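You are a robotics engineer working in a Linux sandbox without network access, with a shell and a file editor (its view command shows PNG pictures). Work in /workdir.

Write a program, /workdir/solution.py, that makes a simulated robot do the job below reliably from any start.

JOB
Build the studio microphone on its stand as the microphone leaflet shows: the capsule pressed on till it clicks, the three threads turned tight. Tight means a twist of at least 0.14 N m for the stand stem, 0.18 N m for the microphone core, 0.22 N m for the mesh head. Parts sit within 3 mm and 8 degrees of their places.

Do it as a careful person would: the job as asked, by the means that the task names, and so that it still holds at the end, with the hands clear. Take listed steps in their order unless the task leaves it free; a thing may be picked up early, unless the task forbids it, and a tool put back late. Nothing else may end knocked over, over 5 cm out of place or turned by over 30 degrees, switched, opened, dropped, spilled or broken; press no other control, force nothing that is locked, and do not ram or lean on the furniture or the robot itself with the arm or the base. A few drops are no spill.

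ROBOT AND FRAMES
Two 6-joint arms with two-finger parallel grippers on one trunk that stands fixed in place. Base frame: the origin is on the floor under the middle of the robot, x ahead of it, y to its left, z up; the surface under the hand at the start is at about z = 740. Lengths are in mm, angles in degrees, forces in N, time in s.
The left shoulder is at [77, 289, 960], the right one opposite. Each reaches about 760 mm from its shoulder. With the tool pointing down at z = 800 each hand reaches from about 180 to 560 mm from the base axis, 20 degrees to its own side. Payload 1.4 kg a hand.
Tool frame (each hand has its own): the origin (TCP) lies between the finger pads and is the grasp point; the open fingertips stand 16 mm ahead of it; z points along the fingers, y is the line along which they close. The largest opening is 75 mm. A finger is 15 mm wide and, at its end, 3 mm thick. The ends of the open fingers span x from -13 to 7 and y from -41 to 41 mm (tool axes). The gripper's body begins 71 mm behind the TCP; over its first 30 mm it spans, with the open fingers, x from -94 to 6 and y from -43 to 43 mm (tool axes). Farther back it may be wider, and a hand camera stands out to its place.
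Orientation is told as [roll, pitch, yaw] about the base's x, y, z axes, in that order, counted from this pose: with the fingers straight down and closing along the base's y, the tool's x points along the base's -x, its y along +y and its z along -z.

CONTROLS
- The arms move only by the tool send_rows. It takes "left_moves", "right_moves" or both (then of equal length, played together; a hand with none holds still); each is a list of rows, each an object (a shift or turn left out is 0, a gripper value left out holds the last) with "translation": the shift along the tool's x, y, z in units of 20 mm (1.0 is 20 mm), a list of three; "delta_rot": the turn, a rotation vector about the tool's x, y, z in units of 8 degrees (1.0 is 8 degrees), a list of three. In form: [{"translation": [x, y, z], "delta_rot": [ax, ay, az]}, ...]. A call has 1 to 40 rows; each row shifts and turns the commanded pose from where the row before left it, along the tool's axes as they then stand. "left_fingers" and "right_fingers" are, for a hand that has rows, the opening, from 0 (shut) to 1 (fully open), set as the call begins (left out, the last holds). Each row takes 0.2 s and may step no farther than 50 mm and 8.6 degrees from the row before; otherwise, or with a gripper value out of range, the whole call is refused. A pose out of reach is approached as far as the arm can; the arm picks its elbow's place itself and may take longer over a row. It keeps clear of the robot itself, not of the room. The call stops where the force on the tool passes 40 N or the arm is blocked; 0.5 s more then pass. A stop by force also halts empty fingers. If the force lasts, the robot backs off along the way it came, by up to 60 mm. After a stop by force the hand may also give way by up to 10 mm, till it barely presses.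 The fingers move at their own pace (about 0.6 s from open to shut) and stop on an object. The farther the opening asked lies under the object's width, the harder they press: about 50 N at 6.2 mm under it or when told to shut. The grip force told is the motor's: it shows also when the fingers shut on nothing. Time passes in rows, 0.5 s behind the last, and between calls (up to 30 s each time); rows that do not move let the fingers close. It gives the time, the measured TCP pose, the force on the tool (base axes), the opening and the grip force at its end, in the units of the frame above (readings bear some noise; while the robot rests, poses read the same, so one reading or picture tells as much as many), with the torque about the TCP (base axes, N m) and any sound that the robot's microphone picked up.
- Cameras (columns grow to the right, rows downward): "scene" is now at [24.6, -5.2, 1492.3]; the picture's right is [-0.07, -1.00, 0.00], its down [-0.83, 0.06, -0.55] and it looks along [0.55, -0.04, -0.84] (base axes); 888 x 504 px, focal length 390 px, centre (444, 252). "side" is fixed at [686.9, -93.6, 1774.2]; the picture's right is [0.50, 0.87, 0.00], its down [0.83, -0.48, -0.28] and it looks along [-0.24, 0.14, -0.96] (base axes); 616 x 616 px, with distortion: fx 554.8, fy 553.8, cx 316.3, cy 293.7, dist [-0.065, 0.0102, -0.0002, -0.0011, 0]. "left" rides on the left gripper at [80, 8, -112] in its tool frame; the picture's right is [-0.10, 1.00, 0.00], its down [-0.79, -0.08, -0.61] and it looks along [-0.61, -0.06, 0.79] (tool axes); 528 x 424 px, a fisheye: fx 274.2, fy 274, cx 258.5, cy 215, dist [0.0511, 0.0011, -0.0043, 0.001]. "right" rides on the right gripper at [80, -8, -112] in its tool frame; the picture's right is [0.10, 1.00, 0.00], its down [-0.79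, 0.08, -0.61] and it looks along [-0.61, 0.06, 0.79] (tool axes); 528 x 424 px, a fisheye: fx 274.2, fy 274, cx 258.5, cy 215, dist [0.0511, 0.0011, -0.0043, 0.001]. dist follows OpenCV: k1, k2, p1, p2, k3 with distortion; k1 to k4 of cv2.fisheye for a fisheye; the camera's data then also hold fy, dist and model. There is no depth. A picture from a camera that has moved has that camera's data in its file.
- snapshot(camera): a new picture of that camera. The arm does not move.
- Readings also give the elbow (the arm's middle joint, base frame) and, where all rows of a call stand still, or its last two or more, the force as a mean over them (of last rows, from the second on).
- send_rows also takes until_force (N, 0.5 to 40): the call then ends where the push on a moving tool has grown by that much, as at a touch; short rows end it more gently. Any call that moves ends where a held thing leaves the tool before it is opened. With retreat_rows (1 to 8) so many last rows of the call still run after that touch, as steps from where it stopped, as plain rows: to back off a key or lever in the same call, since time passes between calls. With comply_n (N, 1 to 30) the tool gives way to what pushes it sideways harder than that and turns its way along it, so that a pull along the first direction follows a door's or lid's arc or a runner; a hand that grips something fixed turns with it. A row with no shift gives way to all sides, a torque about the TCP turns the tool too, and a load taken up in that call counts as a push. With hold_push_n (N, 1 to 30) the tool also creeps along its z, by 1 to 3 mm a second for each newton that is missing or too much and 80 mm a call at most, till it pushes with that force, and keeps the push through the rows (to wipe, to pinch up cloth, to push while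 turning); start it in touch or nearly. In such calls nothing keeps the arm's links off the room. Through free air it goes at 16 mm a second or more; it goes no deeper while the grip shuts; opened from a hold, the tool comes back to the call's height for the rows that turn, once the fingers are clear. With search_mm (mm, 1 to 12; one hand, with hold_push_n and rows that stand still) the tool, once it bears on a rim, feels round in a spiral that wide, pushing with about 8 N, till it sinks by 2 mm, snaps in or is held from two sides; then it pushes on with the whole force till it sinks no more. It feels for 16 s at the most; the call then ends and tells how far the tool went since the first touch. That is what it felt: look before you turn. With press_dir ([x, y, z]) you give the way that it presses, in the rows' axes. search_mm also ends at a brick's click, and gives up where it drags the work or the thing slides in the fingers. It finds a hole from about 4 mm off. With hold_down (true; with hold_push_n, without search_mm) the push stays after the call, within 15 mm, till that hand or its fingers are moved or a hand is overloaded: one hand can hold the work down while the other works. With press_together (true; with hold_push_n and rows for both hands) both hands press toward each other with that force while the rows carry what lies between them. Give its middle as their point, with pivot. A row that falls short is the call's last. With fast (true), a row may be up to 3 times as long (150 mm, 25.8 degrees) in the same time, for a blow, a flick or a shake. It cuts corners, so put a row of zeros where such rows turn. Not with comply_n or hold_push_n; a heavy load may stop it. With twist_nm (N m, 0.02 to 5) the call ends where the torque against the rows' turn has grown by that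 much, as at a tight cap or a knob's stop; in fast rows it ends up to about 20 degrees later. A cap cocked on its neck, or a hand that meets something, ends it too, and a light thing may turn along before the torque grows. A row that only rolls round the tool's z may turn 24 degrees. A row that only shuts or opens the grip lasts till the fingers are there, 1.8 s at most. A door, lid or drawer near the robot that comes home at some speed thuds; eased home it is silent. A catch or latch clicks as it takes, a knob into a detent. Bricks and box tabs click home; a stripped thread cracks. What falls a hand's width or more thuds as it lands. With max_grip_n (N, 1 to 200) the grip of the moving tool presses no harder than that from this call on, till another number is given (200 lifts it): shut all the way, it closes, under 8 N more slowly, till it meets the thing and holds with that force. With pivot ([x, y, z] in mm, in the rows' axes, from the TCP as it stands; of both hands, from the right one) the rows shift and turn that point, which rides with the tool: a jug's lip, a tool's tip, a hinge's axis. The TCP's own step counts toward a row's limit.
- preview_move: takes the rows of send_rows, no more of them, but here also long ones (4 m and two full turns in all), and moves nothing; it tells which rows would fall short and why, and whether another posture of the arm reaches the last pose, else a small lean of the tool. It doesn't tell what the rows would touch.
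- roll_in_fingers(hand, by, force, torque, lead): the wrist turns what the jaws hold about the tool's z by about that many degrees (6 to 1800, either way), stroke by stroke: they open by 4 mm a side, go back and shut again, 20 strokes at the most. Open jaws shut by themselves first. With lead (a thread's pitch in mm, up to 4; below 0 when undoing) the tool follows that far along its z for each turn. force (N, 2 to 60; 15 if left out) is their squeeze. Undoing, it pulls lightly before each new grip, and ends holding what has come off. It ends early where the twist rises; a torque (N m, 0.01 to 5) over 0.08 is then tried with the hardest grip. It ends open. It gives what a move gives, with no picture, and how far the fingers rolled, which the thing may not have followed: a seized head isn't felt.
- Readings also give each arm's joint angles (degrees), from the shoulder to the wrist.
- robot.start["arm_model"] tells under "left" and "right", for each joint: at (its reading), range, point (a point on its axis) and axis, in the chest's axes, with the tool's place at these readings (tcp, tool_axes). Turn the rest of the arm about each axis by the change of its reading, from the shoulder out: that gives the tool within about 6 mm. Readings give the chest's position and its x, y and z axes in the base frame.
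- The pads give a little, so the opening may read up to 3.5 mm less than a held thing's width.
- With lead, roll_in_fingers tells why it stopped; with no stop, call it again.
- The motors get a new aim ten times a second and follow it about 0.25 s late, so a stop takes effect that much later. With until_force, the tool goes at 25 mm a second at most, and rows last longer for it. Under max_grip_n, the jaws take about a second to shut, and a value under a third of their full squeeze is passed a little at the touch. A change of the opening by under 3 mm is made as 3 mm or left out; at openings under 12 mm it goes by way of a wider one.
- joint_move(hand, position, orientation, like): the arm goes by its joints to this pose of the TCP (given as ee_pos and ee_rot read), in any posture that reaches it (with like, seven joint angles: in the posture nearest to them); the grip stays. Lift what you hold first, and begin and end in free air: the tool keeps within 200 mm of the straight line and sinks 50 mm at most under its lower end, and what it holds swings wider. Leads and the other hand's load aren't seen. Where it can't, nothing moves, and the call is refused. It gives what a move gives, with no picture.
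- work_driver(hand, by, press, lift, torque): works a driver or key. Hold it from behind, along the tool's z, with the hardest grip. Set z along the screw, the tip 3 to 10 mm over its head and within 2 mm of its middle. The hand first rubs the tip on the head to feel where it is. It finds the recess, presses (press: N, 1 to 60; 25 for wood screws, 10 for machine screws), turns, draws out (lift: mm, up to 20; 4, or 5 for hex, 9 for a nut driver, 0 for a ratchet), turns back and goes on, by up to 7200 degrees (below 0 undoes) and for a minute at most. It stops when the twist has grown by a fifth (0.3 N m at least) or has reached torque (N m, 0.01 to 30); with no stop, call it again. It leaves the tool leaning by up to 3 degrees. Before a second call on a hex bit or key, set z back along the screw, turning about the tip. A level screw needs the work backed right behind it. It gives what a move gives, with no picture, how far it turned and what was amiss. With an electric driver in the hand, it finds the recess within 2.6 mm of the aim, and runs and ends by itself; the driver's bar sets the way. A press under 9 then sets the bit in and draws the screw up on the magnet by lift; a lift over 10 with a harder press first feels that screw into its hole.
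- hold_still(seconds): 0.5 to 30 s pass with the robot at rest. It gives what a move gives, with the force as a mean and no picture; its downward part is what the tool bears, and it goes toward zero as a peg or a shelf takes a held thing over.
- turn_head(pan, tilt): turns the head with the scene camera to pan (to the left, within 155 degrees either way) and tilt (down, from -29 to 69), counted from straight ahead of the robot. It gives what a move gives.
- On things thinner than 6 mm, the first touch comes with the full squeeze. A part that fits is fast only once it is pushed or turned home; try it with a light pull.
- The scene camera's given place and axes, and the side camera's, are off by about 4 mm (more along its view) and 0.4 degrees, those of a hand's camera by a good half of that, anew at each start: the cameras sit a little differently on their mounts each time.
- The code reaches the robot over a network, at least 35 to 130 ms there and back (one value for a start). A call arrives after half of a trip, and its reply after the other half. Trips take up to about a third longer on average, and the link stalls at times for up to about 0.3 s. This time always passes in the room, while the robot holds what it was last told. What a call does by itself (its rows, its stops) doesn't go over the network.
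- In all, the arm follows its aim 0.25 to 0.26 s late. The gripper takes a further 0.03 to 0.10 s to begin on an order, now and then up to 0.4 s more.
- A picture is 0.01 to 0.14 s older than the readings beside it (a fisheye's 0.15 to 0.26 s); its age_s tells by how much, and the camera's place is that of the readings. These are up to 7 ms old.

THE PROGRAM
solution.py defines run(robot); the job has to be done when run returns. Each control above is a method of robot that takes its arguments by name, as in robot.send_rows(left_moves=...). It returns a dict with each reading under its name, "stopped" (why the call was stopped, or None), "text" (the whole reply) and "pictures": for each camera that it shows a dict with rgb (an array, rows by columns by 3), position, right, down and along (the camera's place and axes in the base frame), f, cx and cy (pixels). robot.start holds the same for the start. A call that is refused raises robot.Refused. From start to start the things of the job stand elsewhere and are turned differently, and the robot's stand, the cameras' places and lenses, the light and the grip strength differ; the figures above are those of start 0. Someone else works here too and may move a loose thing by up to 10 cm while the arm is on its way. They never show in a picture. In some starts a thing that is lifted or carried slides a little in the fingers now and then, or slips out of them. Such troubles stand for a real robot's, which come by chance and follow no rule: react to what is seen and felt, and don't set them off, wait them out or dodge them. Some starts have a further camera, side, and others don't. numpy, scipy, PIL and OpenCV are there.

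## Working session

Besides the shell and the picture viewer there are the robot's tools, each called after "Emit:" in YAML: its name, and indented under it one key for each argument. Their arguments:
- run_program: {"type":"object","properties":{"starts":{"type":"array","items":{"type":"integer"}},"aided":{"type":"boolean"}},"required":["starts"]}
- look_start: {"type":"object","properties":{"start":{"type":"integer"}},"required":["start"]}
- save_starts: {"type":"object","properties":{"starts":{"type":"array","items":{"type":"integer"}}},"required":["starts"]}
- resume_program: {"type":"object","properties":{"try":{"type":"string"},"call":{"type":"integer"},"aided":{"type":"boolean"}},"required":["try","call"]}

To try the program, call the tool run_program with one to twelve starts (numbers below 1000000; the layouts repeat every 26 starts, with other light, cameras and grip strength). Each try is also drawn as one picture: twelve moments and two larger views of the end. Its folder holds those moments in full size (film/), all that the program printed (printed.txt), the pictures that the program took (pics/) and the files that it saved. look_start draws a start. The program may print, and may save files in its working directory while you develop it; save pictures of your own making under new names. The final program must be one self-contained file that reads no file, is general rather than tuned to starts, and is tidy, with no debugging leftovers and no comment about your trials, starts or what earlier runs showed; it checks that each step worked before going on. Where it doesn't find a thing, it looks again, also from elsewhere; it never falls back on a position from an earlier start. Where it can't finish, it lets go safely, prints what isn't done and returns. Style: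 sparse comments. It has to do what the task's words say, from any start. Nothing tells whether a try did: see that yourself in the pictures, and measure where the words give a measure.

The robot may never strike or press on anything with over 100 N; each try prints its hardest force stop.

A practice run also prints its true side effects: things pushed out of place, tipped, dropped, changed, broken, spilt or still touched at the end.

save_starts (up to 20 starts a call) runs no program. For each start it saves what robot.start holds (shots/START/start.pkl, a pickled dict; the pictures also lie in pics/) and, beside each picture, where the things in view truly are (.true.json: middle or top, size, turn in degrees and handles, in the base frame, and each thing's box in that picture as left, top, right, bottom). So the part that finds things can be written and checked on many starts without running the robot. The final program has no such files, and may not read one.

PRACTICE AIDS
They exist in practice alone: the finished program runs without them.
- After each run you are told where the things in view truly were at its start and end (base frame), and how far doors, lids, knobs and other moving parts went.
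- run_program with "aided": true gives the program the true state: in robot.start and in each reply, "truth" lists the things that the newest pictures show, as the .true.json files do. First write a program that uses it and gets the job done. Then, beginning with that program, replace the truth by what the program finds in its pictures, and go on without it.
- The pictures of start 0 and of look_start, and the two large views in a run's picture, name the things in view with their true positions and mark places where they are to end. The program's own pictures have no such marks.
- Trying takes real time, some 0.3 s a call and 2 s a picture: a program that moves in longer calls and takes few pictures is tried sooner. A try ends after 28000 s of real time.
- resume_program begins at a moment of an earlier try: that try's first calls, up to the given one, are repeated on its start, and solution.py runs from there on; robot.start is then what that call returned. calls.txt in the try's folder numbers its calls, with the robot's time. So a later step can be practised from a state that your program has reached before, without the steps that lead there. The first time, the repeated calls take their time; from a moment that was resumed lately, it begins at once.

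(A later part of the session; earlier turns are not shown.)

```bash
cd /workdir && cat src/60_bench.py src/50_grasp.py
```

```text
# ---------------------------------------------------------------- the bench

# Spots of the board's frame that each hand looks at to search the bench. The first two serve for its calibration.
SWEEP = {"left": [(0, 170, 400), (0, 0, 300), (0, 400, 300), (190, 330, 300), (190, 80, 300), (-110, 200, 280)],
         "right": [(0, -170, 400), (0, 0, 300), (190, -200, 300), (-110, -150, 280)]}


class Bench:
    """The two arms at the layout: they look, find parts, pick them up and put them down."""

    def __init__(self, robot):
        self.robot, self.arms = robot, []
        self.arms += [Arm(robot, side, self.arms) for side in PARK]
        self.layout, self.head, self.whites, self.tried = None, None, {}, []
        self.mishaps = Trouble, ValueError, robot.Refused

    def other(self, arm):
        return self.arms[arm is self.arms[0]]

    def solids(self, *without):
        """What the hands keep clear of. Till the shield is seen elsewhere, it may still stand in its holder."""
        layout, shield = self.layout, self.layout.shield
        lost = shield in layout.loose() and (shield.pose is None or shield.doubt > 2)
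        return layout.solids(*without) + keep_out(layout.board) + shield.solids(layout.holder, 2) * lost

    def obstacles(self, arm):
        return floors(self.layout.board) + self.solids() + self.other(arm).solids()

    def begin(self):
        for arm in self.arms:
            arm.go_home()
        for pan, tilt in ((0, 58), (8, 52), (-8, 64)):
            self.robot.turn_head(pan=pan, tilt=tilt)
            view = self.head_view()
            board = find_board(view)
            if board is not None:
                break
        else:
            raise Trouble("the work board is not to be seen")
        self.layout, self.head = Layout(board), view.T
        self.survey()
        self.sweep(2)
        for part in self.layout.loose():
            if part.pose is None:
                self.layout.seek(part, [])

    def head_view(self):
        return View(self.robot.snapshot(camera="scene")["pictures"]["scene"])

    def balance(self, view, camera):
        white = board_colour(view, self.layout.board)
        view.white = self.whites[camera] = self.whites.get(camera, view.log.mean()) if white is None else white

    def survey(self):
        for arm in self.arms:
            self.park(arm)
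        view = self.head_view()
        view.T = self.head
        self.balance(view, "scene")
        self.layout.survey(view)

    def sweep(self, count=None, rise=52):
        for arm in self.arms:
            for x, y, distance in SWEEP[arm.side][:count]:
                spot = carry(self.layout.board, [[x, y, 0]])[0]
                if self.face(arm, spot, distance, self.layout.solids(self.layout.base), rise=rise):
                    self.layout.note(self.look(arm))
            self.park(arm)

    def cover(self, view, holder=None):
        """A mask of the hands in the view, less those fingers of the holder that lie behind its part."""
        mask = np.zeros_like(view.covered)
        for hand in self.arms:
            across = carry(inverse(hand.pose), [view.eye])[0, 1]
            for piece, side in zip(hand_pieces(hand.opening), (1, -1, 0)):
                if hand is not holder or not side or side * across > hand.opening / 2:
                    view.shade(mask, carry(hand.pose, piece), 2)
        return mask

    def look(self, arm):
        """A picture from the hand, which also trims the arm's calibration and the base's place."""
        view, layout, base = arm.snapshot(), self.layout, self.layout.base
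        if arm.opening > 20 and arm.part is None:
            arm.model.learn_mount(view, arm.opening)
        view.T, view.screens = arm.pose @ arm.model.mount(), self.other(arm).solids()
        view.covered = self.cover(view)
        hands = view.covered.copy()
        load = [] if arm.part is None else arm.part.solids(arm.held_pose)
        for solid in layout.solids(base) + base.solids()[1:] + view.screens + load:
            view.shade(view.covered, corners(solid), 4)
        found = arm.model.learn_place(view, arm.q, layout.board, base.pose[:3, 3], base.doubt)
        if found is not None and found[2] > 15:
            layout.move_stack(shift([*found[0], 0]))
            base.doubt = max(0.5, found[1])
        self.balance(view, arm.side)
        view.covered = hands
        return view

    def travel(self, arm, goal):
        try:
            way = arm.route(goal, self.obstacles(arm))
        except Trouble:
            self.rise(arm, 50)
            way = arm.route(goal, self.obstacles(arm))
        arm.follow(way)

    def face(self, arm, point, distance, screens, shun=None, rise=52, reserved=()):
        """Brings the hand's camera to where it sees the point. False where there is no such place."""
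        goal = arm.vantage(point, distance, [*self.obstacles(arm), *reserved], screens, shun, rise)[0]
        if goal is not None:
            self.travel(arm, goal)
        return goal is not None

    def park(self, arm):
        if not arm.parked():
            self.travel(arm, arm.home)
            arm.go_home()

    def hover(self, arm, T, height):
        """Travels to where the way in to the tool pose T begins."""
        self.park(self.other(arm))
        self.travel(arm, arm.way_out(T, height, self.obstacles(arm))[-1])

    def rise(self, arm, height=45):
        arm.follow(arm.way_out(arm.pose, height, self.obstacles(arm)), 0.5)

    def descend(self, arm, T, height=45):
        """Goes the way in to the tool pose T, with a halt to trim the aim."""
        way = arm.way_out(T, height, self.obstacles(arm))[::-1]
        if len(way) > 5:
            arm.glide(way[:-3], 0.6)
            arm.settle(arm.model.tool(way[-4]), 1.5, 1)
        arm.glide(way[-3:])
        arm.settle(T, 1, 2)

    def close_view(self, part, shun=None):
        """A picture of the part's believed place from the hand that gets the best one."""
        point, screens = part.middle(), self.layout.solids(part)
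        distance, solids = max(210, 2 * part.height), floors(self.layout.board) + self.solids()
        arm = min(self.arms, key=lambda arm: arm.vantage(point, distance, solids, screens, shun)[1]
                  + norm(point - arm.chain.root) / 150)
        self.park(self.other(arm))
        if not self.face(arm, point, distance, screens, shun):
            raise Trouble("no hand gets a look at the %s" % part.name)
        return self.look(arm)

    def find(self, part):
        """Makes sure of a loose part's pose by a close look, searching ever wider for it."""
        shunned = []
        for attempt in range(5):
            if part.pose is None:
                self.survey()
            if part.pose is None or clashes(part, part.pose, shunned):
                self.sweep(rise=(52, 70, 35)[attempt % 3])
                self.layout.seek(part, shunned)
            if part.pose is not None:
                if self.layout.confirm(part, self.close_view(part)):
                    return
                shunned, part.pose = part.solids() + shunned * (attempt % 3 < 2), None
        raise Trouble("the %s is not to be found" % part.name)

    def pick(self, part, move):
        """Picks the part up as planned. False where a last look shows it elsewhere."""
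        arm, part.pose = move.arm, move.start
        T = tool_for(part.pose, move.spin, move.askew)
        self.tried.append(move)
        arm.fingers(move.grip.width + 2 * MARGIN)
        self.hover(arm, T, 45)
        view = self.look(arm)
        astray = anchor(view, [part], self.layout.solids(part), part.middle(), 7)
        if not self.layout.confirm(part, view):
            part.pose = None
        if part.pose is None or (np.abs(part.pose - move.start)[:3, 2:] > [0.12, 4]).any():
            self.tried.pop()
            return False
        part.pose = shift(-astray) @ part.pose
        self.descend(arm, tool_like(part, part.pose, move.askew, T))
        self.layout.views = []
        in_holder = self.layout.in_holder(part)
        arm.take(part, move.grip)
        if in_holder:
            arm.line(lifted(arm.pose, 25), 0.3)
        self.rise(arm)
        return True

    def put_down(self, arm, targets):
        """Lays or stands the held part at the handiest of these poses."""
        part = arm.part
        for drop in (0, 2, 4, 7, 10):
            costs = reach_costs(arm, part.spins, shift(drop * Z) @ targets, [arm.grip], self.solids(),
                                self.layout.board)[:, 0]
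            if np.isfinite(costs).any():
                break
        else:
            raise Trouble("there is no place to put the %s down" % part.name)
        target, spin = cheapest(costs)
        T = shift(drop * Z) @ tool_for(targets[target], part.spins[spin], arm.grip.H)
        self.hover(arm, T, 40)
        self.look(arm)
        self.descend(arm, lifted(T, -0.5), 40)
        arm.release()
        part.pose, part.doubt = targets[target], 2
        self.rise(arm)

    def fetch(self, part, finish):
        """Gets the part into a grip that finish, a cost for arms and grips, allows. Gives the arm."""
        for arm in self.arms:
            if arm.part is part:
                return arm
        for _ in range(8):
            self.find(part)
            move = plan_move(part, grips_of(part), self.arms, finish, self.layout.board, self.solids(part), self.tried)
            if self.pick(part, move):
                if move.target is None:
                    return move.arm
                self.put_down(move.arm, move.target[None])
                self.tried.pop()
        raise Trouble("the %s could not be picked up" % part.name)


# ---------------------------------------------------------------- choosing grips

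# H is the part's pose in the tool's frame, lean its tilt there, cost what the grip's weakness costs.
Grip = namedtuple("Grip", "H lean width cost")
# start is the part's pose, and spin and askew (a pose in the tool's frame) tell how the open fingers come round it.
Move = namedtuple("Move", "arm grip start spin askew target")
REGRIP_COST = 1.5
SLANTS = (0, -7, 7, -14, 14, -21, 21, -28, 28)


@cache
def grips_of(part):
    """Grips across the part's walls; the part leans in the plane of the pads."""
    grips = []
    for band, lean in itertools.product(part.bands, np.arange(-140, 141, 5.0)):
        R = about(Y, 180 + lean)
        inward, up = -R[:, 0], R[:, 2]
        wall = np.arange(band.low + 0.5, band.high)
        corner = np.array([PAD_FRONT if lean >= 0 else -8, 0, 16])
        hand, fingers = hand_balls(2 * band.radius + 2 * MARGIN), hand_balls(2 * band.radius + 2.5)
        past, found = ((corner - hand[:, :3]) @ inward + hand[:, 3]).max(), []
        for low, offset in itertools.product(np.arange(band.low - 14, band.high, 2.0), np.arange(-12, 13, 2.0)):
            H = pose(R @ about(Z, band.spin), corner + offset * inward - low * up)
            line = H[:3, 3] + wall[:, None] * up + np.outer(np.maximum([-2, 0, 2], 4 - band.depth), inward)[:, None]
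            touch = ((line[..., 0] > -9) & (line[..., 0] < 6.5)
                     & (line[..., 2] > -12) & (line[..., 2] < 15.5)).sum(1).min()
            lever = abs(low + 8 - part.height / 2) * min(part.radius, 22) / 2000 + np.isfinite(band.depth)
            fit = touch >= 4 and offset + past < band.depth
            found.append((low, offset, H, 3 * max(0, 1 - touch / 18) ** 2 + lever if fit else np.inf))
        for _, group in itertools.groupby(found, lambda grip: (grip[0] + 4) // max(2, min(part.height // 7, 12))):
            _, _, H, cost = min(group, key=lambda grip: grip[3] + 0.02 * abs(grip[1]))
            if (np.isfinite(cost) and clearance(hand[None, :, :3], hand[:, 3], part.solids(H))[0] > 2
                    and clearance(fingers[None, :, :3], fingers[:, 3], part.solids(H))[0] > 1):
                grips.append(Grip(H, lean, 2 * band.radius, cost))
    return grips


def from_above(part, grip):
    """Whether the grip leaves the part's lower end free and in the camera's sight."""
    return -5 < grip.lean < (65 if part.round else 90)


def squared(H, grip):
    """The pose H in the tool's frame, once the pads have closed on the part as in grip."""
    lean = np.degrees(np.arctan2(-H[0, 2], -H[2, 2]))
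    return grip._replace(H=pose(about(Y, lean - grip.lean) @ grip.H[:3, :3], H[:3, 3] * [1, 0, 1]), lean=lean)


def askew(grip, angle):
    """The grip with the pads at an angle to the part's walls; they square the part as they close."""
    origin, axis = grip.H[:3, 3], grip.H[:3, 2]
    return grip._replace(H=swing(origin + axis * dot(8 * Z - origin, axis), np.cross(Y, axis), angle) @ grip.H)


def tool_for(T, spin, H):
    return T @ pose(about(Z, spin)) @ inverse(H)


def tool_like(part, T, H, old):
    """The tool pose that has the part at T in the grip H and closes most nearly as old does."""
    spin = bearing(old[:3, 1] @ T[:3, :3]) - bearing(Y @ H[:3, :3])
    return tool_for(T, spin * part.round, H)


def lifted(T, height):
    """Tool poses raised within the plane of the pads."""
    closing = T[..., :3, 1]
    return shift(np.asarray(height)[..., None] * unit(Z - closing[..., 2:] * closing)) @ T


def posture_cost(arm, T, solids, floors, opening, rise):
    """How awkward it is to have the tool at the poses T (n, 4, 4) and to rise from there."""
    cost = np.full(len(T), np.inf)
    balls = hand_balls(opening)
    at = np.flatnonzero((T[:, 2, :3] @ balls[:, :3].T - balls[:, 3]).min(1) + T[:, 2, 3] > TABLE_Z)
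    at = at[arm.chain.room(arm.chain.joints(T[at])) > -5]
    q = arm.model.joints(T[at])
    room = np.minimum(arm.chain.room(q), arm.chain.room(arm.model.joints(lifted(T[at], rise))))
    at, q, room = at[room > 2], q[room > 2], room[room > 2]
    low = clearance(carry(T[at], balls[:, :3]), balls[:, 3], floors)
    at, q, room, low = (values[low > 0.6] for values in (at, q, room, low))
    gap, far = arm.gap(q, solids, opening), norm((T[at, :3, 3] - arm.chain.root)[:, :2])
    clear = at[gap > 0.5]
    above, behind = (arm.gap(np.nan_to_num(arm.model.joints(out)), solids, opening)
                     for out in (lifted(T[clear], 25), T[clear] @ shift(-30 * Z)))
    gap[gap > 0.5] = np.minimum(gap[gap > 0.5], np.maximum(above, behind))
    cost[at] = np.where(gap > 0.5, 2 * np.maximum(0, 1 - room / 15) ** 2 + 2 * np.maximum(0, 1 - gap / 12) ** 2
                        + 0.7 * np.maximum(0, 1 - low / 4) + 2 * T[at, 2, 1] ** 2
                        + (q[:, 4] / 110) ** 2 + (q[:, 5] / 200) ** 2 + np.maximum(0, far - 500) / 130, np.inf)
    return cost


def reach_costs(arm, spins, poses, grips, solids, board, rise=30):
    """The cost for each pose of a part, each grip and each spin about the part's axis."""
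    costs = np.empty((len(poses), len(grips), len(spins)))
    widths = np.array([grip.width for grip in grips])
    for width in np.unique(widths):
        tools = tool_for(pose(), spins, np.array([grip.H for grip in grips if grip.width == width])[:, None])
        for cost, T in zip(costs, poses):
            cost[widths == width] = posture_cost(arm, T @ tools.reshape(-1, 4, 4), solids, floors(board),
                                                 width + 2 * MARGIN, rise).reshape(tools.shape[:2])
    return costs


def shuts_freely(T, grip, solids):
    """Whether the fingers can close on a part at T without meeting these solids."""
    balls = hand_balls(grip.width)
    return clearance(carry(tool_for(T, 0, grip.H), balls[:, :3])[None], balls[:, 3], solids)[0] > 0.5


def strokes(costs, limit=3.5):
    """For each spin, through how many degrees the hand can turn clockwise from there."""
    free, left = costs < limit, np.zeros(costs.shape)
    for _ in range(costs.shape[-1]):
        left = np.where(free & np.roll(free, 1, -1), np.roll(left, 1, -1) + 360 / costs.shape[-1], 0)
    return left


def resting_places(part, board, solids, arms):
    """Poses, upright and lying, at free spots of the board within easy reach."""
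    size = min(part.size, 55)
    x, y = grid(*[np.arange(size + 8 - half, half - size - 7, 10.0) for half in BOARD_HALF])
    spots = carry(board, np.c_[x, y, 0 * x + 12])
    free = clearance(spots[:, None], np.zeros(1), solids, size + 45) - size
    cost = np.min([np.abs(norm(spots[:, :2] - arm.chain.root[:2]) - 330) for arm in arms], 0) / 4 - free
    cost[free < 12] = np.inf
    axes = np.vstack([Z, heading(np.arange(0, 360, 45.0))])[[part.round] + [part.height > 15] * 8]
    poses = np.zeros((0, 4, 4))
    while np.isfinite(cost.min()) and len(poses) < 8 * len(axes):
        spot = spots[cost.argmin()]
        cost[norm(spots - spot) < 75] = np.inf
        found = part.rest(part.around(spot, axes), board)
        points = carry(found, part.points)
        on_board = (np.abs(carry(inverse(board) @ found, part.points)[..., :2]) < BOARD_HALF).all((1, 2))
        poses = np.vstack([poses, found[on_board & (clearance(points, 0 * points[0, :, 0], solids) > 8)]])
    return poses


def plan_move(part, grips, arms, finish, board, solids, shunned, slants=SLANTS[:1]):
    """The next move of the part: straight to its place (target None), or to a resting place for a better grip.

    finish gives, for each arm and grip, the cost of putting the part in its place. The pads come askew by the given
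    slants, and by greater ones where those are awkward.
    """
    weak = np.array([grip.cost for grip in grips])
    poses = np.array([part.pose] + [part.flipped(part.pose)] * part.either_way)
    picks, angles = [], []
    for angle in SLANTS if part.round else SLANTS[:1]:
        if angle not in slants and (np.min(picks[0]) < 2 or abs(angle) > 14 and np.min(picks) < 1 + (angle / 14) ** 2):
            break
        slanted, near = [askew(grip, angle) for grip in grips], solids + part.solids(pad=2) * bool(angle)
        picks.append(np.array([reach_costs(arm, part.spins, poses, slanted, near, board) for arm in arms])
                     + (angle / 14) ** 2)
        angles.append(angle)
    picks = np.array(picks)
    tried = [[sum(move.arm is arm and abs(move.grip.lean - grip.lean) < 15 for move in shunned) for grip in grips]
             for arm in arms]
    start = picks.min((0, 2, 4)) + weak + tried
    total, targets = (start + finish)[None], [None]
    if total.min() > 2 * REGRIP_COST:
        places = resting_places(part, board, solids, arms)
        there = np.full((len(places),) + start.shape, np.inf)
        for hand, arm in enumerate(arms):
            useful = np.union1d(np.argsort(start[hand])[:110], np.argsort(finish[hand] + weak)[:60])
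            there[:, hand, useful] = reach_costs(arm, part.spins[::2], places, [grips[k] for k in useful],
                                                 solids, board).min(-1)
        left = (there + weak + finish).min((1, 2)) + REGRIP_COST
        for _ in range(2):
            onward = np.minimum(finish, (there + left[:, None, None]).min(0, initial=np.inf))
            left = (there + weak + onward).min((1, 2)) + REGRIP_COST
        total, targets = np.vstack([total, start + there + left[:, None, None]]), targets + list(places)
    if not np.isfinite(total.min()):
        if part.round and len(angles) < len(SLANTS):
            return plan_move(part, grips, arms, finish, board, solids, shunned, SLANTS)
        if max(solid.pad for solid in solids) > 5:
            closer = [solid._replace(pad=min(solid.pad, 5)) for solid in solids]
            return plan_move(part, grips, arms, finish, board, closer, shunned, slants)
        raise Trouble("no grip on the %s leads to its place" % part.name)
    target, arm, grip = cheapest(total)
    slant, way, spin = cheapest(picks[:, arm, :, grip])
    return Move(arms[arm], grips[grip], poses[way], part.spins[spin], askew(grips[grip], angles[slant]).H,
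                targets[target])
```

```bash
cd /workdir && cat src/37_sight.py
```

```text
# ---------------------------------------------------------------- finding parts

# Where parts may lie, in the board's frame.
AREA_LOW, AREA_HIGH = np.array([-190.0, -340]), np.array([300.0, 600])
PLAIN_EDGE = 0.25
PRIOR = 2
# Scores from which a find counts at all, and from which it needs no second view.
FAINT, CLEAR = 45, 130
Find = namedtuple("Find", "part pose score edges colour seen")


def hidden(points, eye, solids):
    """Which points the solids hide from the eye."""
    steps = np.r_[1, 2.5, 5, 8, np.arange(12, 60, 6), np.arange(60, 300, 8)]
    rays = points[:, None] + np.minimum(steps, norm(eye - points)[:, None])[..., None] * unit(eye - points)[:, None]
    return clearance(rays, np.zeros(len(steps)), [solid._replace(pad=0) for solid in solids], 0.0) < -0.3


def colours_of(view):
    """Each pixel's colour in the terms of LOOKS."""
    log = view.log - view.white
    raw = np.log(view.rgb.mean(-1) + 14)
    grain = cv2.medianBlur(cv2.GaussianBlur(np.abs(raw - cv2.medianBlur(raw, 5)), (0, 0), 1.2), 3)
    return np.dstack([log[..., 0] - log[..., 1], log[..., 2] - log[..., 1], log.mean(-1),
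                      np.log(grain + 0.02) - np.log(np.median(grain) + 0.02)])


def weigh_looks(view, board, solids, expected=()):
    """Notes in the view, for each pixel and look, how much likelier its colour is with that look than on the ground.

    The solids give no evidence; the expected ones do, but don't count as ground.
    """
    colours, uv = colours_of(view), view.pixel_grid()
    width, count = np.array([0.035, 0.05, 0.2, 0.4]), np.array([64, 48, 18, 7])
    cells = np.clip((colours - [-0.5, -1.5, -2.2, -0.6]) / width, 0, count - 1).astype(int)
    cells = np.ravel_multi_index(tuple(np.moveaxis(cells, -1, 0)), count)
    top, low, high = (carry(inverse(board), view.ground(uv, z))[..., :2]
                      for z in (BOARD_Z, TABLE_Z, BOARD_Z + STAND_HEIGHT))
    far = norm(low - carry(inverse(board), [view.eye])[0, :2]) ** 2 + (view.eye[2] - TABLE_Z) ** 2
    blur = 1 + norm(view.eye - board[:3, 3]) / view.focal[0]
    stand = np.minimum(norm(top - STAND[:2]), norm(high - STAND[:2])) < STAND_RADIUS + blur
    green = (np.abs(top) < BOARD_HALF - blur).all(-1)
    rim = ~green & ((np.abs(top) < BOARD_HALF + blur).all(-1) | (np.abs(low) < BOARD_HALF + blur).all(-1))
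    table = ~green & ~rim & ((low > AREA_LOW) & (low < AREA_HIGH)).all(-1)
    known = view.covered.copy()
    for solid in solids:
        if len(solid.half) == 3 or solid.half[0] < STAND_RADIUS:
            view.shade(known, corners(solid), 1)
    free, ground, rest = view.inside(uv, 1) & (known == 0), np.zeros(cells.shape), ~(green | rim | table)
    for solid in expected:
        view.shade(known, corners(solid), 2)
    far[rest], bare = 1, free & (known == 0)
    for zone, reach in ((green & ~stand, ~table), (table, ~green), (rim, 0.4 * rim), (stand, 4.0 * stand),
                        (rest, rest)):
        tally = np.bincount(cells[zone & bare], far[zone & bare], count.prod()) / (far[zone & bare].sum() + 1)
        density = gaussian_filter(tally.reshape(count), 0.7, truncate=3).ravel() / width.prod()
        ground = np.maximum(ground, reach * density[cells])
    own = np.stack([(0.375 / np.array(spread) / (1 + ((colours - mean) / spread) ** 2 / 4) ** 2.5).prod(-1)
                    for mean, spread in LOOKS.values()], -1)
    odds = np.log(0.12 + 0.88 * own / (0.2 * ground + 0.1 * own.max(-1) + 0.003)[..., None])
    view.odds = np.float32(odds * free[..., None])


def edge_match(edges, uv, along):
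    """How well the picture's edges run along these directions at the pixels uv."""
    x, y = np.moveaxis(unit(along), -1, 0)
    found = sample(edges, uv)
    return found[..., 0] * (y * y - x * x) - found[..., 1] * 2 * x * y


def colour_match(view, uv, looks):
    columns, rows = np.moveaxis(np.clip(uv + 0.5, 0, np.array(view.green.shape[::-1]) - 1).astype(int), -1, 0)
    return view.odds[rows, columns, looks]


def colour_weight(view, point):
    """What a square mm of colour counts against a mm of edge; edges blur first with distance."""
    return 0.005 + 0.022 * norm(point - view.eye) / view.focal[0]


def showing(part, eye, spacing):
    """Outline points, their pieces and lengths, then skin points, their looks and areas, that show to the eye."""
    points, pieces = part.outline(eye, spacing)
    free = ~hidden(points, eye, part.solids(pose()))
    skin, normals, looks = part.skin
    areas = dot(normals, unit(eye - skin))
    bare = (areas > 0) & ~hidden(skin, eye, part.solids(pose()))
    return ((points[free], pieces[free], norm(np.cross(pieces, unit(eye - points)))[free]),
            (skin[bare], looks[bare], areas[bare]))


class Likeness:
    """How well poses of a part near T suit a view."""

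    def __init__(self, view, part, T, solids, focus=None):
        self.view, self.balance = view, colour_weight(view, part.middle(T))
        spacing = max(1.5, 2.5 * norm(part.middle(T) - view.eye) / view.focal[0], part.radius / 10)
        outline, skin = showing(part, carry(inverse(T), [view.eye])[0], spacing)
        whole = outline[2].sum()
        (self.points, pieces, self.lengths), (self.skin, self.looks, self.areas) = (
            [values[view.inside(view.pixels(world), 3) & ~hidden(world, view.eye, solids)] for values in group]
            for group in (outline, skin) for world in [carry(T, group[0])])
        self.seen, world = self.lengths.sum() / whole, carry(T, self.points)
        self.along = view.pixels(world + 0.1 * rotate(T, pieces)) - view.pixels(world)
        if focus is not None:
            self.lengths = self.lengths / (1 + (norm(world - focus) / 40) ** 2)

    def edges(self, poses):
        return edge_match(self.view.edges, self.view.pixels(carry(poses, self.points)), self.along) @ self.lengths

    def colour(self, poses):
        return colour_match(self.view, self.view.pixels(carry(poses, self.skin)), self.looks) @ self.areas

    def __call__(self, poses):
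        return self.edges(poses) - PLAIN_EDGE * self.lengths.sum() + self.balance * self.colour(poses)


def climb(score_near, place, x, spread, rounds=9, count=120):
    """Finds the best pose by drawing ever closer samples round x. place turns parameters into poses."""
    draw, shape = np.random.default_rng(0), np.diag(np.square(spread, dtype=float))
    for k in range(rounds):
        if k % 3 == 0:
            score = score_near(place(x[None])[0])
        trials = np.vstack([x, draw.multivariate_normal(x, shape, count)])
        best = trials[np.argsort(-score(place(trials)))[:count // 8]]
        weights = np.linspace(1, 0.1, len(best)) ** 2
        shape = 0.25 * shape + 0.75 * np.einsum("n,ni,nj->ij", weights, best - x, best - x) / weights.sum()
        x = weights @ best / weights.sum()
    return place(x[None])[0]


def judge(views, part, T, solids):
    terms = [Likeness(view, part, T, solids) for view in views]
    score, edges, colour, length, area = np.sum(
        [[term(T), term.edges(T), term.colour(T), term.lengths.sum(), term.areas.sum()] for term in terms], 0)
    return Find(part, T, score, edges / (length + 1), colour / (area + 1), max(term.seen for term in terms))


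def fit_resting(views, part, T, board, solids, reach, rounds=9, count=96):
    """The part's resting pose near T that suits the views best."""
    def score_near(T):
        terms = [Likeness(view, part, T, solids) for view in views]
        return lambda poses: sum(term(poses) for term in terms)

    middle, axis = part.middle(T), T[:3, 2]
    leaning = abs(relief(carry(inverse(board), middle[None])[0, :2])[0]) < part.size
    upright = abs(axis[2]) > 0.6
    if upright and not leaning:
        axis, turns = Z * np.sign(axis[2]), [0, 0]
    elif upright:
        turns = [2.5 * reach, 2.5 * reach]
    else:
        turns = [2 * reach, 2.5 * reach if leaning else 1.5]
    pivots = np.array([X, Y] if upright else [Z, unit(np.cross(Z, axis))])

    def place(x):
        return part.rest(part.around(middle + x[:, :2] @ [X, Y], rotate(turn(x[:, 2:] @ pivots), axis)), board)

    return judge(views, part, climb(score_near, place, np.zeros(4), [reach, reach] + turns, rounds, count), solids)


def fit_free(views, part, T, side, solids, spread, far):
    """The pose near T that suits the views best.

    Its six parameters are shifts along and turns about side, the line across that, and the part's axis.
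    spread is how much each of them is in doubt, and far holds other values of them that are worth a try.
    """
    axis = T[:3, 2]
    across = unit(np.cross(axis, side))
    frame = pose(np.c_[np.cross(across, axis), across, axis], part.middle(T))

    def place(x):
        return frame @ pose(turn(x[:, 3:]), x[:, :3]) @ inverse(frame) @ T

    def score_near(near):
        def score(poses):
            x = step_between(pose(), inverse(frame) @ poses @ inverse(T) @ frame)
            return sum(term(poses) for term in terms) - PRIOR * np.log1p((x / (spread + 1e-3)) ** 2).sum(-1)

        terms = [Likeness(view, part, near, solids) for view in views]
        return score

    starts, merit = [np.zeros(6)], score_near(T)(place(far))
    for _ in range(3):
        starts.append(far[merit.argmax()])
        merit[norm((far - starts[-1]) / [3, 3, 3, 8, 8, 8]) < 1] = -np.inf
    poses = [climb(score_near, place, x, np.minimum(spread, [1.2, 1.2, 1.2, 3, 3, 3])) for x in starts]
    return judge(views, part, max(poses, key=lambda found: score_near(found)(found)), solids)


def anchor(view, parts, solids, focus, reach=4):
    """Shifts the camera across its sight till the view suits the parts' edges near focus. Gives the shift."""
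    steps = combinations(*[np.linspace(-reach, reach, 41)] * 2) @ axis_pose(focus, focus - view.eye)[:3, :2].T
    score = -2 * np.log1p(dot(steps, steps) / 2)
    for part in parts:
        others = [solid for other in parts if other is not part for solid in other.solids()]
        score = score + Likeness(view, part, part.pose, solids + others, focus).edges(shift(-steps) @ part.pose)
    view.T = shift(steps[score.argmax()]) @ view.T
    return steps[score.argmax()]


@cache
def sketches(part):
    """Evenly spread samples of what shows of a round part, and their weight, for each 10 degrees off its axis."""
    def thin(group, count):
        sums = np.cumsum(group[2])
        keep = np.searchsorted(sums, (np.arange(count) + 0.5) / count * sums[-1])
        return group[0][keep] - part.height / 2 * Z, group[1][keep], sums[-1] / count

    views = [showing(part, 300 * about(Y, angle)[:, 2] + part.height / 2 * Z, 1.5) for angle in np.arange(0.1, 181, 10)]
    columns = map(np.array, zip(*[thin(outline, 40) + thin(skin, 16) for outline, skin in views]))
    return [np.float32(values) if values.dtype == float else values for values in columns]


def rough_scores(view, edges, part, middles, axes):
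    """A quick likeness for many places of a round part's middle, each with its axis."""
    sight, uv = view.eye - middles, view.pixels(middles)
    aside = unit(np.cross(axes, sight) + 1e-6)
    frames = np.stack([np.cross(aside, axes), aside, axes], 1)
    spans = np.float32(np.dstack([view.pixels(middles[:, None] + frames) - uv[:, None],
                                  frames @ (sight / dot(sight, sight)[:, None])[..., None]]))
    rows = np.round(angle_between(axes, unit(sight)) / 10).astype(int)
    points, pieces, length, skin, looks, area = (values[rows] for values in sketches(part))
    points, skin = (np.float32(uv[:, None]) + q[..., :2] / (1 - q[..., 2:]) for q in (points @ spans, skin @ spans))
    lines, colours = edge_match(edges, points, pieces @ spans[..., :2]), colour_match(view, skin, looks)
    return (1.6 * lines - PLAIN_EDGE).sum(1) * length + colour_weight(view, middles) * colours.sum(1) * area


def likely_spots(view, part, board, solids, point):
    """The spots (x, y in the board's frame) where the view shows most of the part's colours and most edges."""
    spots = combinations(*[np.arange(a, b, 4) for a, b in zip(AREA_LOW, AREA_HIGH)])
    centres = carry(board, np.c_[spots, level(spots) + min(part.radius, part.height / 2)])
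    near = norm(centres - view.eye) < view.range if point is None else norm(centres - point) < 25
    at = np.flatnonzero(near & view.inside(view.pixels(centres)))
    at = at[clearance(centres[at, None], np.zeros(1), solids) > 2]
    own = view.odds[..., np.unique(part.skin[2])].max(-1) + 2 * np.minimum(norm(view.edges), 1)
    out = np.vstack([np.zeros(3), heading(np.arange(0, 360, 45.0)) * 0.8 * part.radius])
    merit = sample(cv2.GaussianBlur(own, (0, 0), 1.5), view.pixels(centres[at, None] + out)).mean(1)
    return spots[at[np.argsort(-merit)[:1500]]]


def ways_to_lie(part, spots):
    """Middles and axes, in the board's frame, of the part at these spots: level, or tipped over the board's edge."""
    ways = heading(np.arange(0, 180 if part.either_way else 360, 10.0 if part.height > 70 else 15.0))
    axes = np.vstack([Z, -Z] * part.round + [ways] * int(part.height > part.radius))
    spots, axes = np.repeat(spots, len(axes), 0), np.tile(axes, (len(spots), 1))
    beyond, out, above, below = relief(spots)
    extent = np.where(axes[:, 2] == 0, np.abs(dot(axes, out)) * part.height / 2, part.radius)
    tips = (beyond > -4) & (beyond < extent)
    angle = np.degrees(np.arcsin((above - below) / np.maximum(beyond + extent, 18)))
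    axes = np.vstack([axes, rotate(turn(np.cross(Z, out[tips]) * angle[tips, None]), axes[tips])])
    floor = np.r_[np.where(beyond < 0, above, below), below[tips]]
    return np.c_[np.vstack([spots, spots[tips]]), floor - part.lowest(part.around(np.zeros(3), axes))], axes


def propose(view, part, board, solids, point):
    """Rough poses at which the view suits the part."""
    spots, found = likely_spots(view, part, board, solids, point), []
    if not len(spots):
        return found
    middles, axes = ways_to_lie(part, spots)
    middles, axes = carry(board, middles), axes @ board[:3, :3].T
    edges = cv2.GaussianBlur(view.edges, (0, 0), 1.3 * view.focal[0] / np.percentile(norm(middles - view.eye), 20))
    scores = np.concatenate([rough_scores(view, edges, part, middles[k:k + 4000], axes[k:k + 4000])
                             for k in range(0, len(axes), 4000)])
    while len(found) < (10 if part.height > part.radius else 4) and scores.max() > 0:
        middle, axis = middles[scores.argmax()], axes[scores.argmax()]
        near = norm(middles - middle) < part.size / 2 + 4
        scores[near] *= np.where(axes[near] @ axis > 0.85, 0, 0.85)
        along = part.around(middle + np.outer(np.arange(-16, 17, 2), unit(view.eye - middle)), axis)
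        found.append(along[np.abs(part.rest(along, board) - along)[:, 2, 3].argmin()])
    return found


def clashes(part, T, solids):
    inner = part.middle(T) + np.vstack(np.multiply.outer([0.75, 0.3], carry(T, part.hull) - part.middle(T)))
    return clearance(inner[None], np.zeros(1), [solid._replace(pad=0) for solid in solids])[0] < -1


def candidates(view, part, board, solids, point=None):
    """The few poses of the part that suit the view best: at its believed place, and anywhere or near the point."""
    def fit(starts, *effort):
        finds = [fit_resting([view], part, T, board, solids, *effort) for T in starts]
        return sorted((find for find in finds if not clashes(part, find.pose, solids)), key=lambda find: -find.score)

    starts = propose(view, part, board, solids, point) + [part.pose] * (part.pose is not None)
    starts = [find.pose for find in fit(starts, 2.5, 3, 96)[:5]]
    if starts and not part.either_way:
        body = max(part.bands, key=lambda band: band.high - band.low)
        starts.append(starts[0] @ swing((body.low + body.high) / 2 * Z, X, 180))
    return fit(starts, 1.3, 6, 64)


def blanked(view, solids):
    """A copy of the view in which these solids give no evidence."""
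    view, taken = copy(view), np.zeros_like(view.covered)
    for solid in solids:
        view.shade(taken, corners(solid), 2)
    view.odds, view.edges = (np.where(taken[..., None], 0, values) for values in (view.odds, view.edges))
    return view


def search(view, parts, board, solids):
    """Where the parts show in the view. Each place goes to the part that explains it best, or was there before."""
    def merit(find):
        stays = find.part.pose is not None and norm(find.part.middle(find.pose) - find.part.middle()) < 12
        return find.score * (1.7 if stays and find.score > FAINT else 1)

    pending, chosen = {part: candidates(view, part, board, solids) for part in parts}, []
    while any(pending.values()):
        best = max(itertools.chain(*pending.values()), key=merit)
        part = best.part
        if best.score < FAINT:
            break
        if judge([view], part, best.pose, solids).score < 0.75 * best.score or clashes(part, best.pose, solids):
            pending[part] = candidates(view, part, board, solids)
        else:
            del pending[part]
            chosen.append(best)
            view, solids = blanked(view, part.solids(best.pose)), solids + part.solids(best.pose)
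    return chosen


class Layout:
    """What is known of the board and the things on it, and the pictures taken since anything was moved."""

    def __init__(self, board):
        self.board, self.views = board, []
        self.base, *self.parts = make_parts()
        self.shield = self.parts[-1]
        self.base.pose, self.base.fitted, self.base.doubt = board @ shift(STAND), True, 1.5
        self.holder = board @ shift(HOLDER + X)
        self.shield.pose, self.shield.doubt = self.holder, 2

    def in_holder(self, part):
        return part is self.shield and part.pose is not None and part.pose[2, 2] > 0.95

    def others(self, part):
        """The other loose parts whose places are known."""
        return [other for other in self.loose() if other is not part and other.pose is not None]

    def loose(self):
        return [part for part in self.parts if not (part.fitted or part.held or self.in_holder(part))]

    def stack(self):
        return [part for part in [self.base] + self.parts if part.fitted]

    def seat(self, part, height=0.0):
        return self.base.pose @ part.seat @ shift(height * Z)

    def move_stack(self, motion):
        for part in self.stack():
            part.pose = motion @ part.pose

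    def solids(self, *without):
        """The shield's holder and all parts but the given ones."""
        parts = [part for part in [self.base] + self.parts if part.pose is not None and part not in without]
        holder = box(self.board, HOLDER - [9, 13, 5], HOLDER + [9, 13, 16], 2)
        return [holder] + [solid for part in parts for solid in part.solids(pad=part.doubt)]

    def note(self, view, expected=()):
        weigh_looks(view, self.board, self.solids(*self.loose()) + view.screens, expected)
        self.views = self.views[:1] + self.views[1:][-7:] + [view]

    def fit_in_holder(self, view, solids):
        cocked = combinations([-8, 0, 8], [0], [0, 8], [0], [-5, 0, 5], [0])
        return fit_free([view], self.shield, self.holder, X, solids, np.array([2, 2, 2, 1, 2, 1]), cocked)

    def survey(self, view):
        """Places the loose parts by one picture from the head, but for those believed to be hidden from it."""
        self.views = []
        self.note(view)
        if self.shield in self.loose() and self.fit_in_holder(view, []).score > CLEAR:
            self.shield.pose, self.shield.doubt = self.holder, 2
        fixed = self.solids(*self.loose())
        parts = [part for part in self.loose()
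                 if part.pose is None or Likeness(view, part, part.pose, fixed).seen > 0.6]
        for find in search(view, parts, self.board, self.solids(*parts)):
            if find.score > CLEAR:
                find.part.pose, find.part.doubt = find.pose, 4

    def showing(self, part, T, count):
        """The nearest views that show the part at T."""
        views = [view for view in self.views if norm(part.middle(T) - view.eye) < view.range
                 and Likeness(view, part, T, self.solids(part)).seen > 0.5]
        return views[:1] + sorted(views[1:], key=lambda view: norm(part.middle(T) - view.eye))[:count - 1]

    def refit(self, part, T, reach):
        views, solids = self.showing(part, T, 4), self.solids(part)
        find = fit_resting(views, part, T, self.board, solids, reach, 6, 64) if views else None
        return find if find and not clashes(part, find.pose, solids) else Find(part, T, 0, 0, 0, 0)

    def seek(self, part, shunned):
        """Places the part where the views agree on it best, away from the shunned solids."""
        others = [solid for other in self.others(part) for solid in other.solids()]
        views, solids = self.views, self.solids(part) + shunned
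        self.views = [blanked(view, others) for view in views]
        finds = [self.refit(part, find.pose, 2) for view in self.views
                 for find in candidates(view, part, self.board, solids + view.screens)[:3]]
        self.views, best = views, max(finds, key=lambda find: find.score, default=None)
        part.pose, part.doubt = best.pose if best and best.score > FAINT else None, 4

    def mistaken(self, find, view):
        """Whether another loose part explains the find's place clearly better. That part is then placed there."""
        part = find.part
        rivals = [rival for other in self.loose() if other is not part for rival in candidates(
            view, other, self.board, self.solids(part, other) + view.screens, part.middle(find.pose))[:1]]
        rivals = [rival for rival in rivals if rival.score > 1.25 * find.score and rival.edges > 0.55
                  and clashes(part, find.pose, rival.part.solids(rival.pose))]
        for rival in sorted(rivals, key=lambda rival: rival.score)[-1:]:
            rival.part.pose, rival.part.doubt = rival.pose, 4
        return bool(rivals)

    def confirm(self, part, view):
        """Refines the part's pose and its neighbours' by a close view. False where the part isn't there."""
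        self.note(view, part.solids())
        if self.in_holder(part):
            return self.fit_in_holder(view, self.solids(part) + view.screens).edges > 0.45
        for other in self.others(part):
            if other.doubt > 2 and clashes(part, part.pose, other.solids()):
                other.pose = None
        solids = self.solids(part) + view.screens
        finds = candidates(view, part, self.board, solids, part.middle())
        if not finds:
            return False
        best = max((self.refit(part, T, 1.3) for T in [part.pose] + [find.pose for find in finds[:3]]),
                   key=lambda find: find.score)
        here = fit_resting([view], part, best.pose, self.board, solids, 0.8, 3, 64)
        if not best.score or here.score < 0.5 * finds[0].score:
            best = here = finds[0]
        if here.edges < 0.45 or here.colour < -1.1 or here.colour < 1 and self.mistaken(here, view):
            return False
        turned = part.either_way and dot(best.pose[:3, 2], part.pose[:3, 2]) < 0
        part.pose, part.doubt = part.flipped(best.pose) if turned else best.pose, 0
        for other in self.others(part):
            if norm(other.middle() - part.middle()) < 150:
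                find = self.refit(other, other.pose, 2)
                other.pose, other.doubt = find.pose, 1 if find.edges > 0.5 else 4
        return True
```

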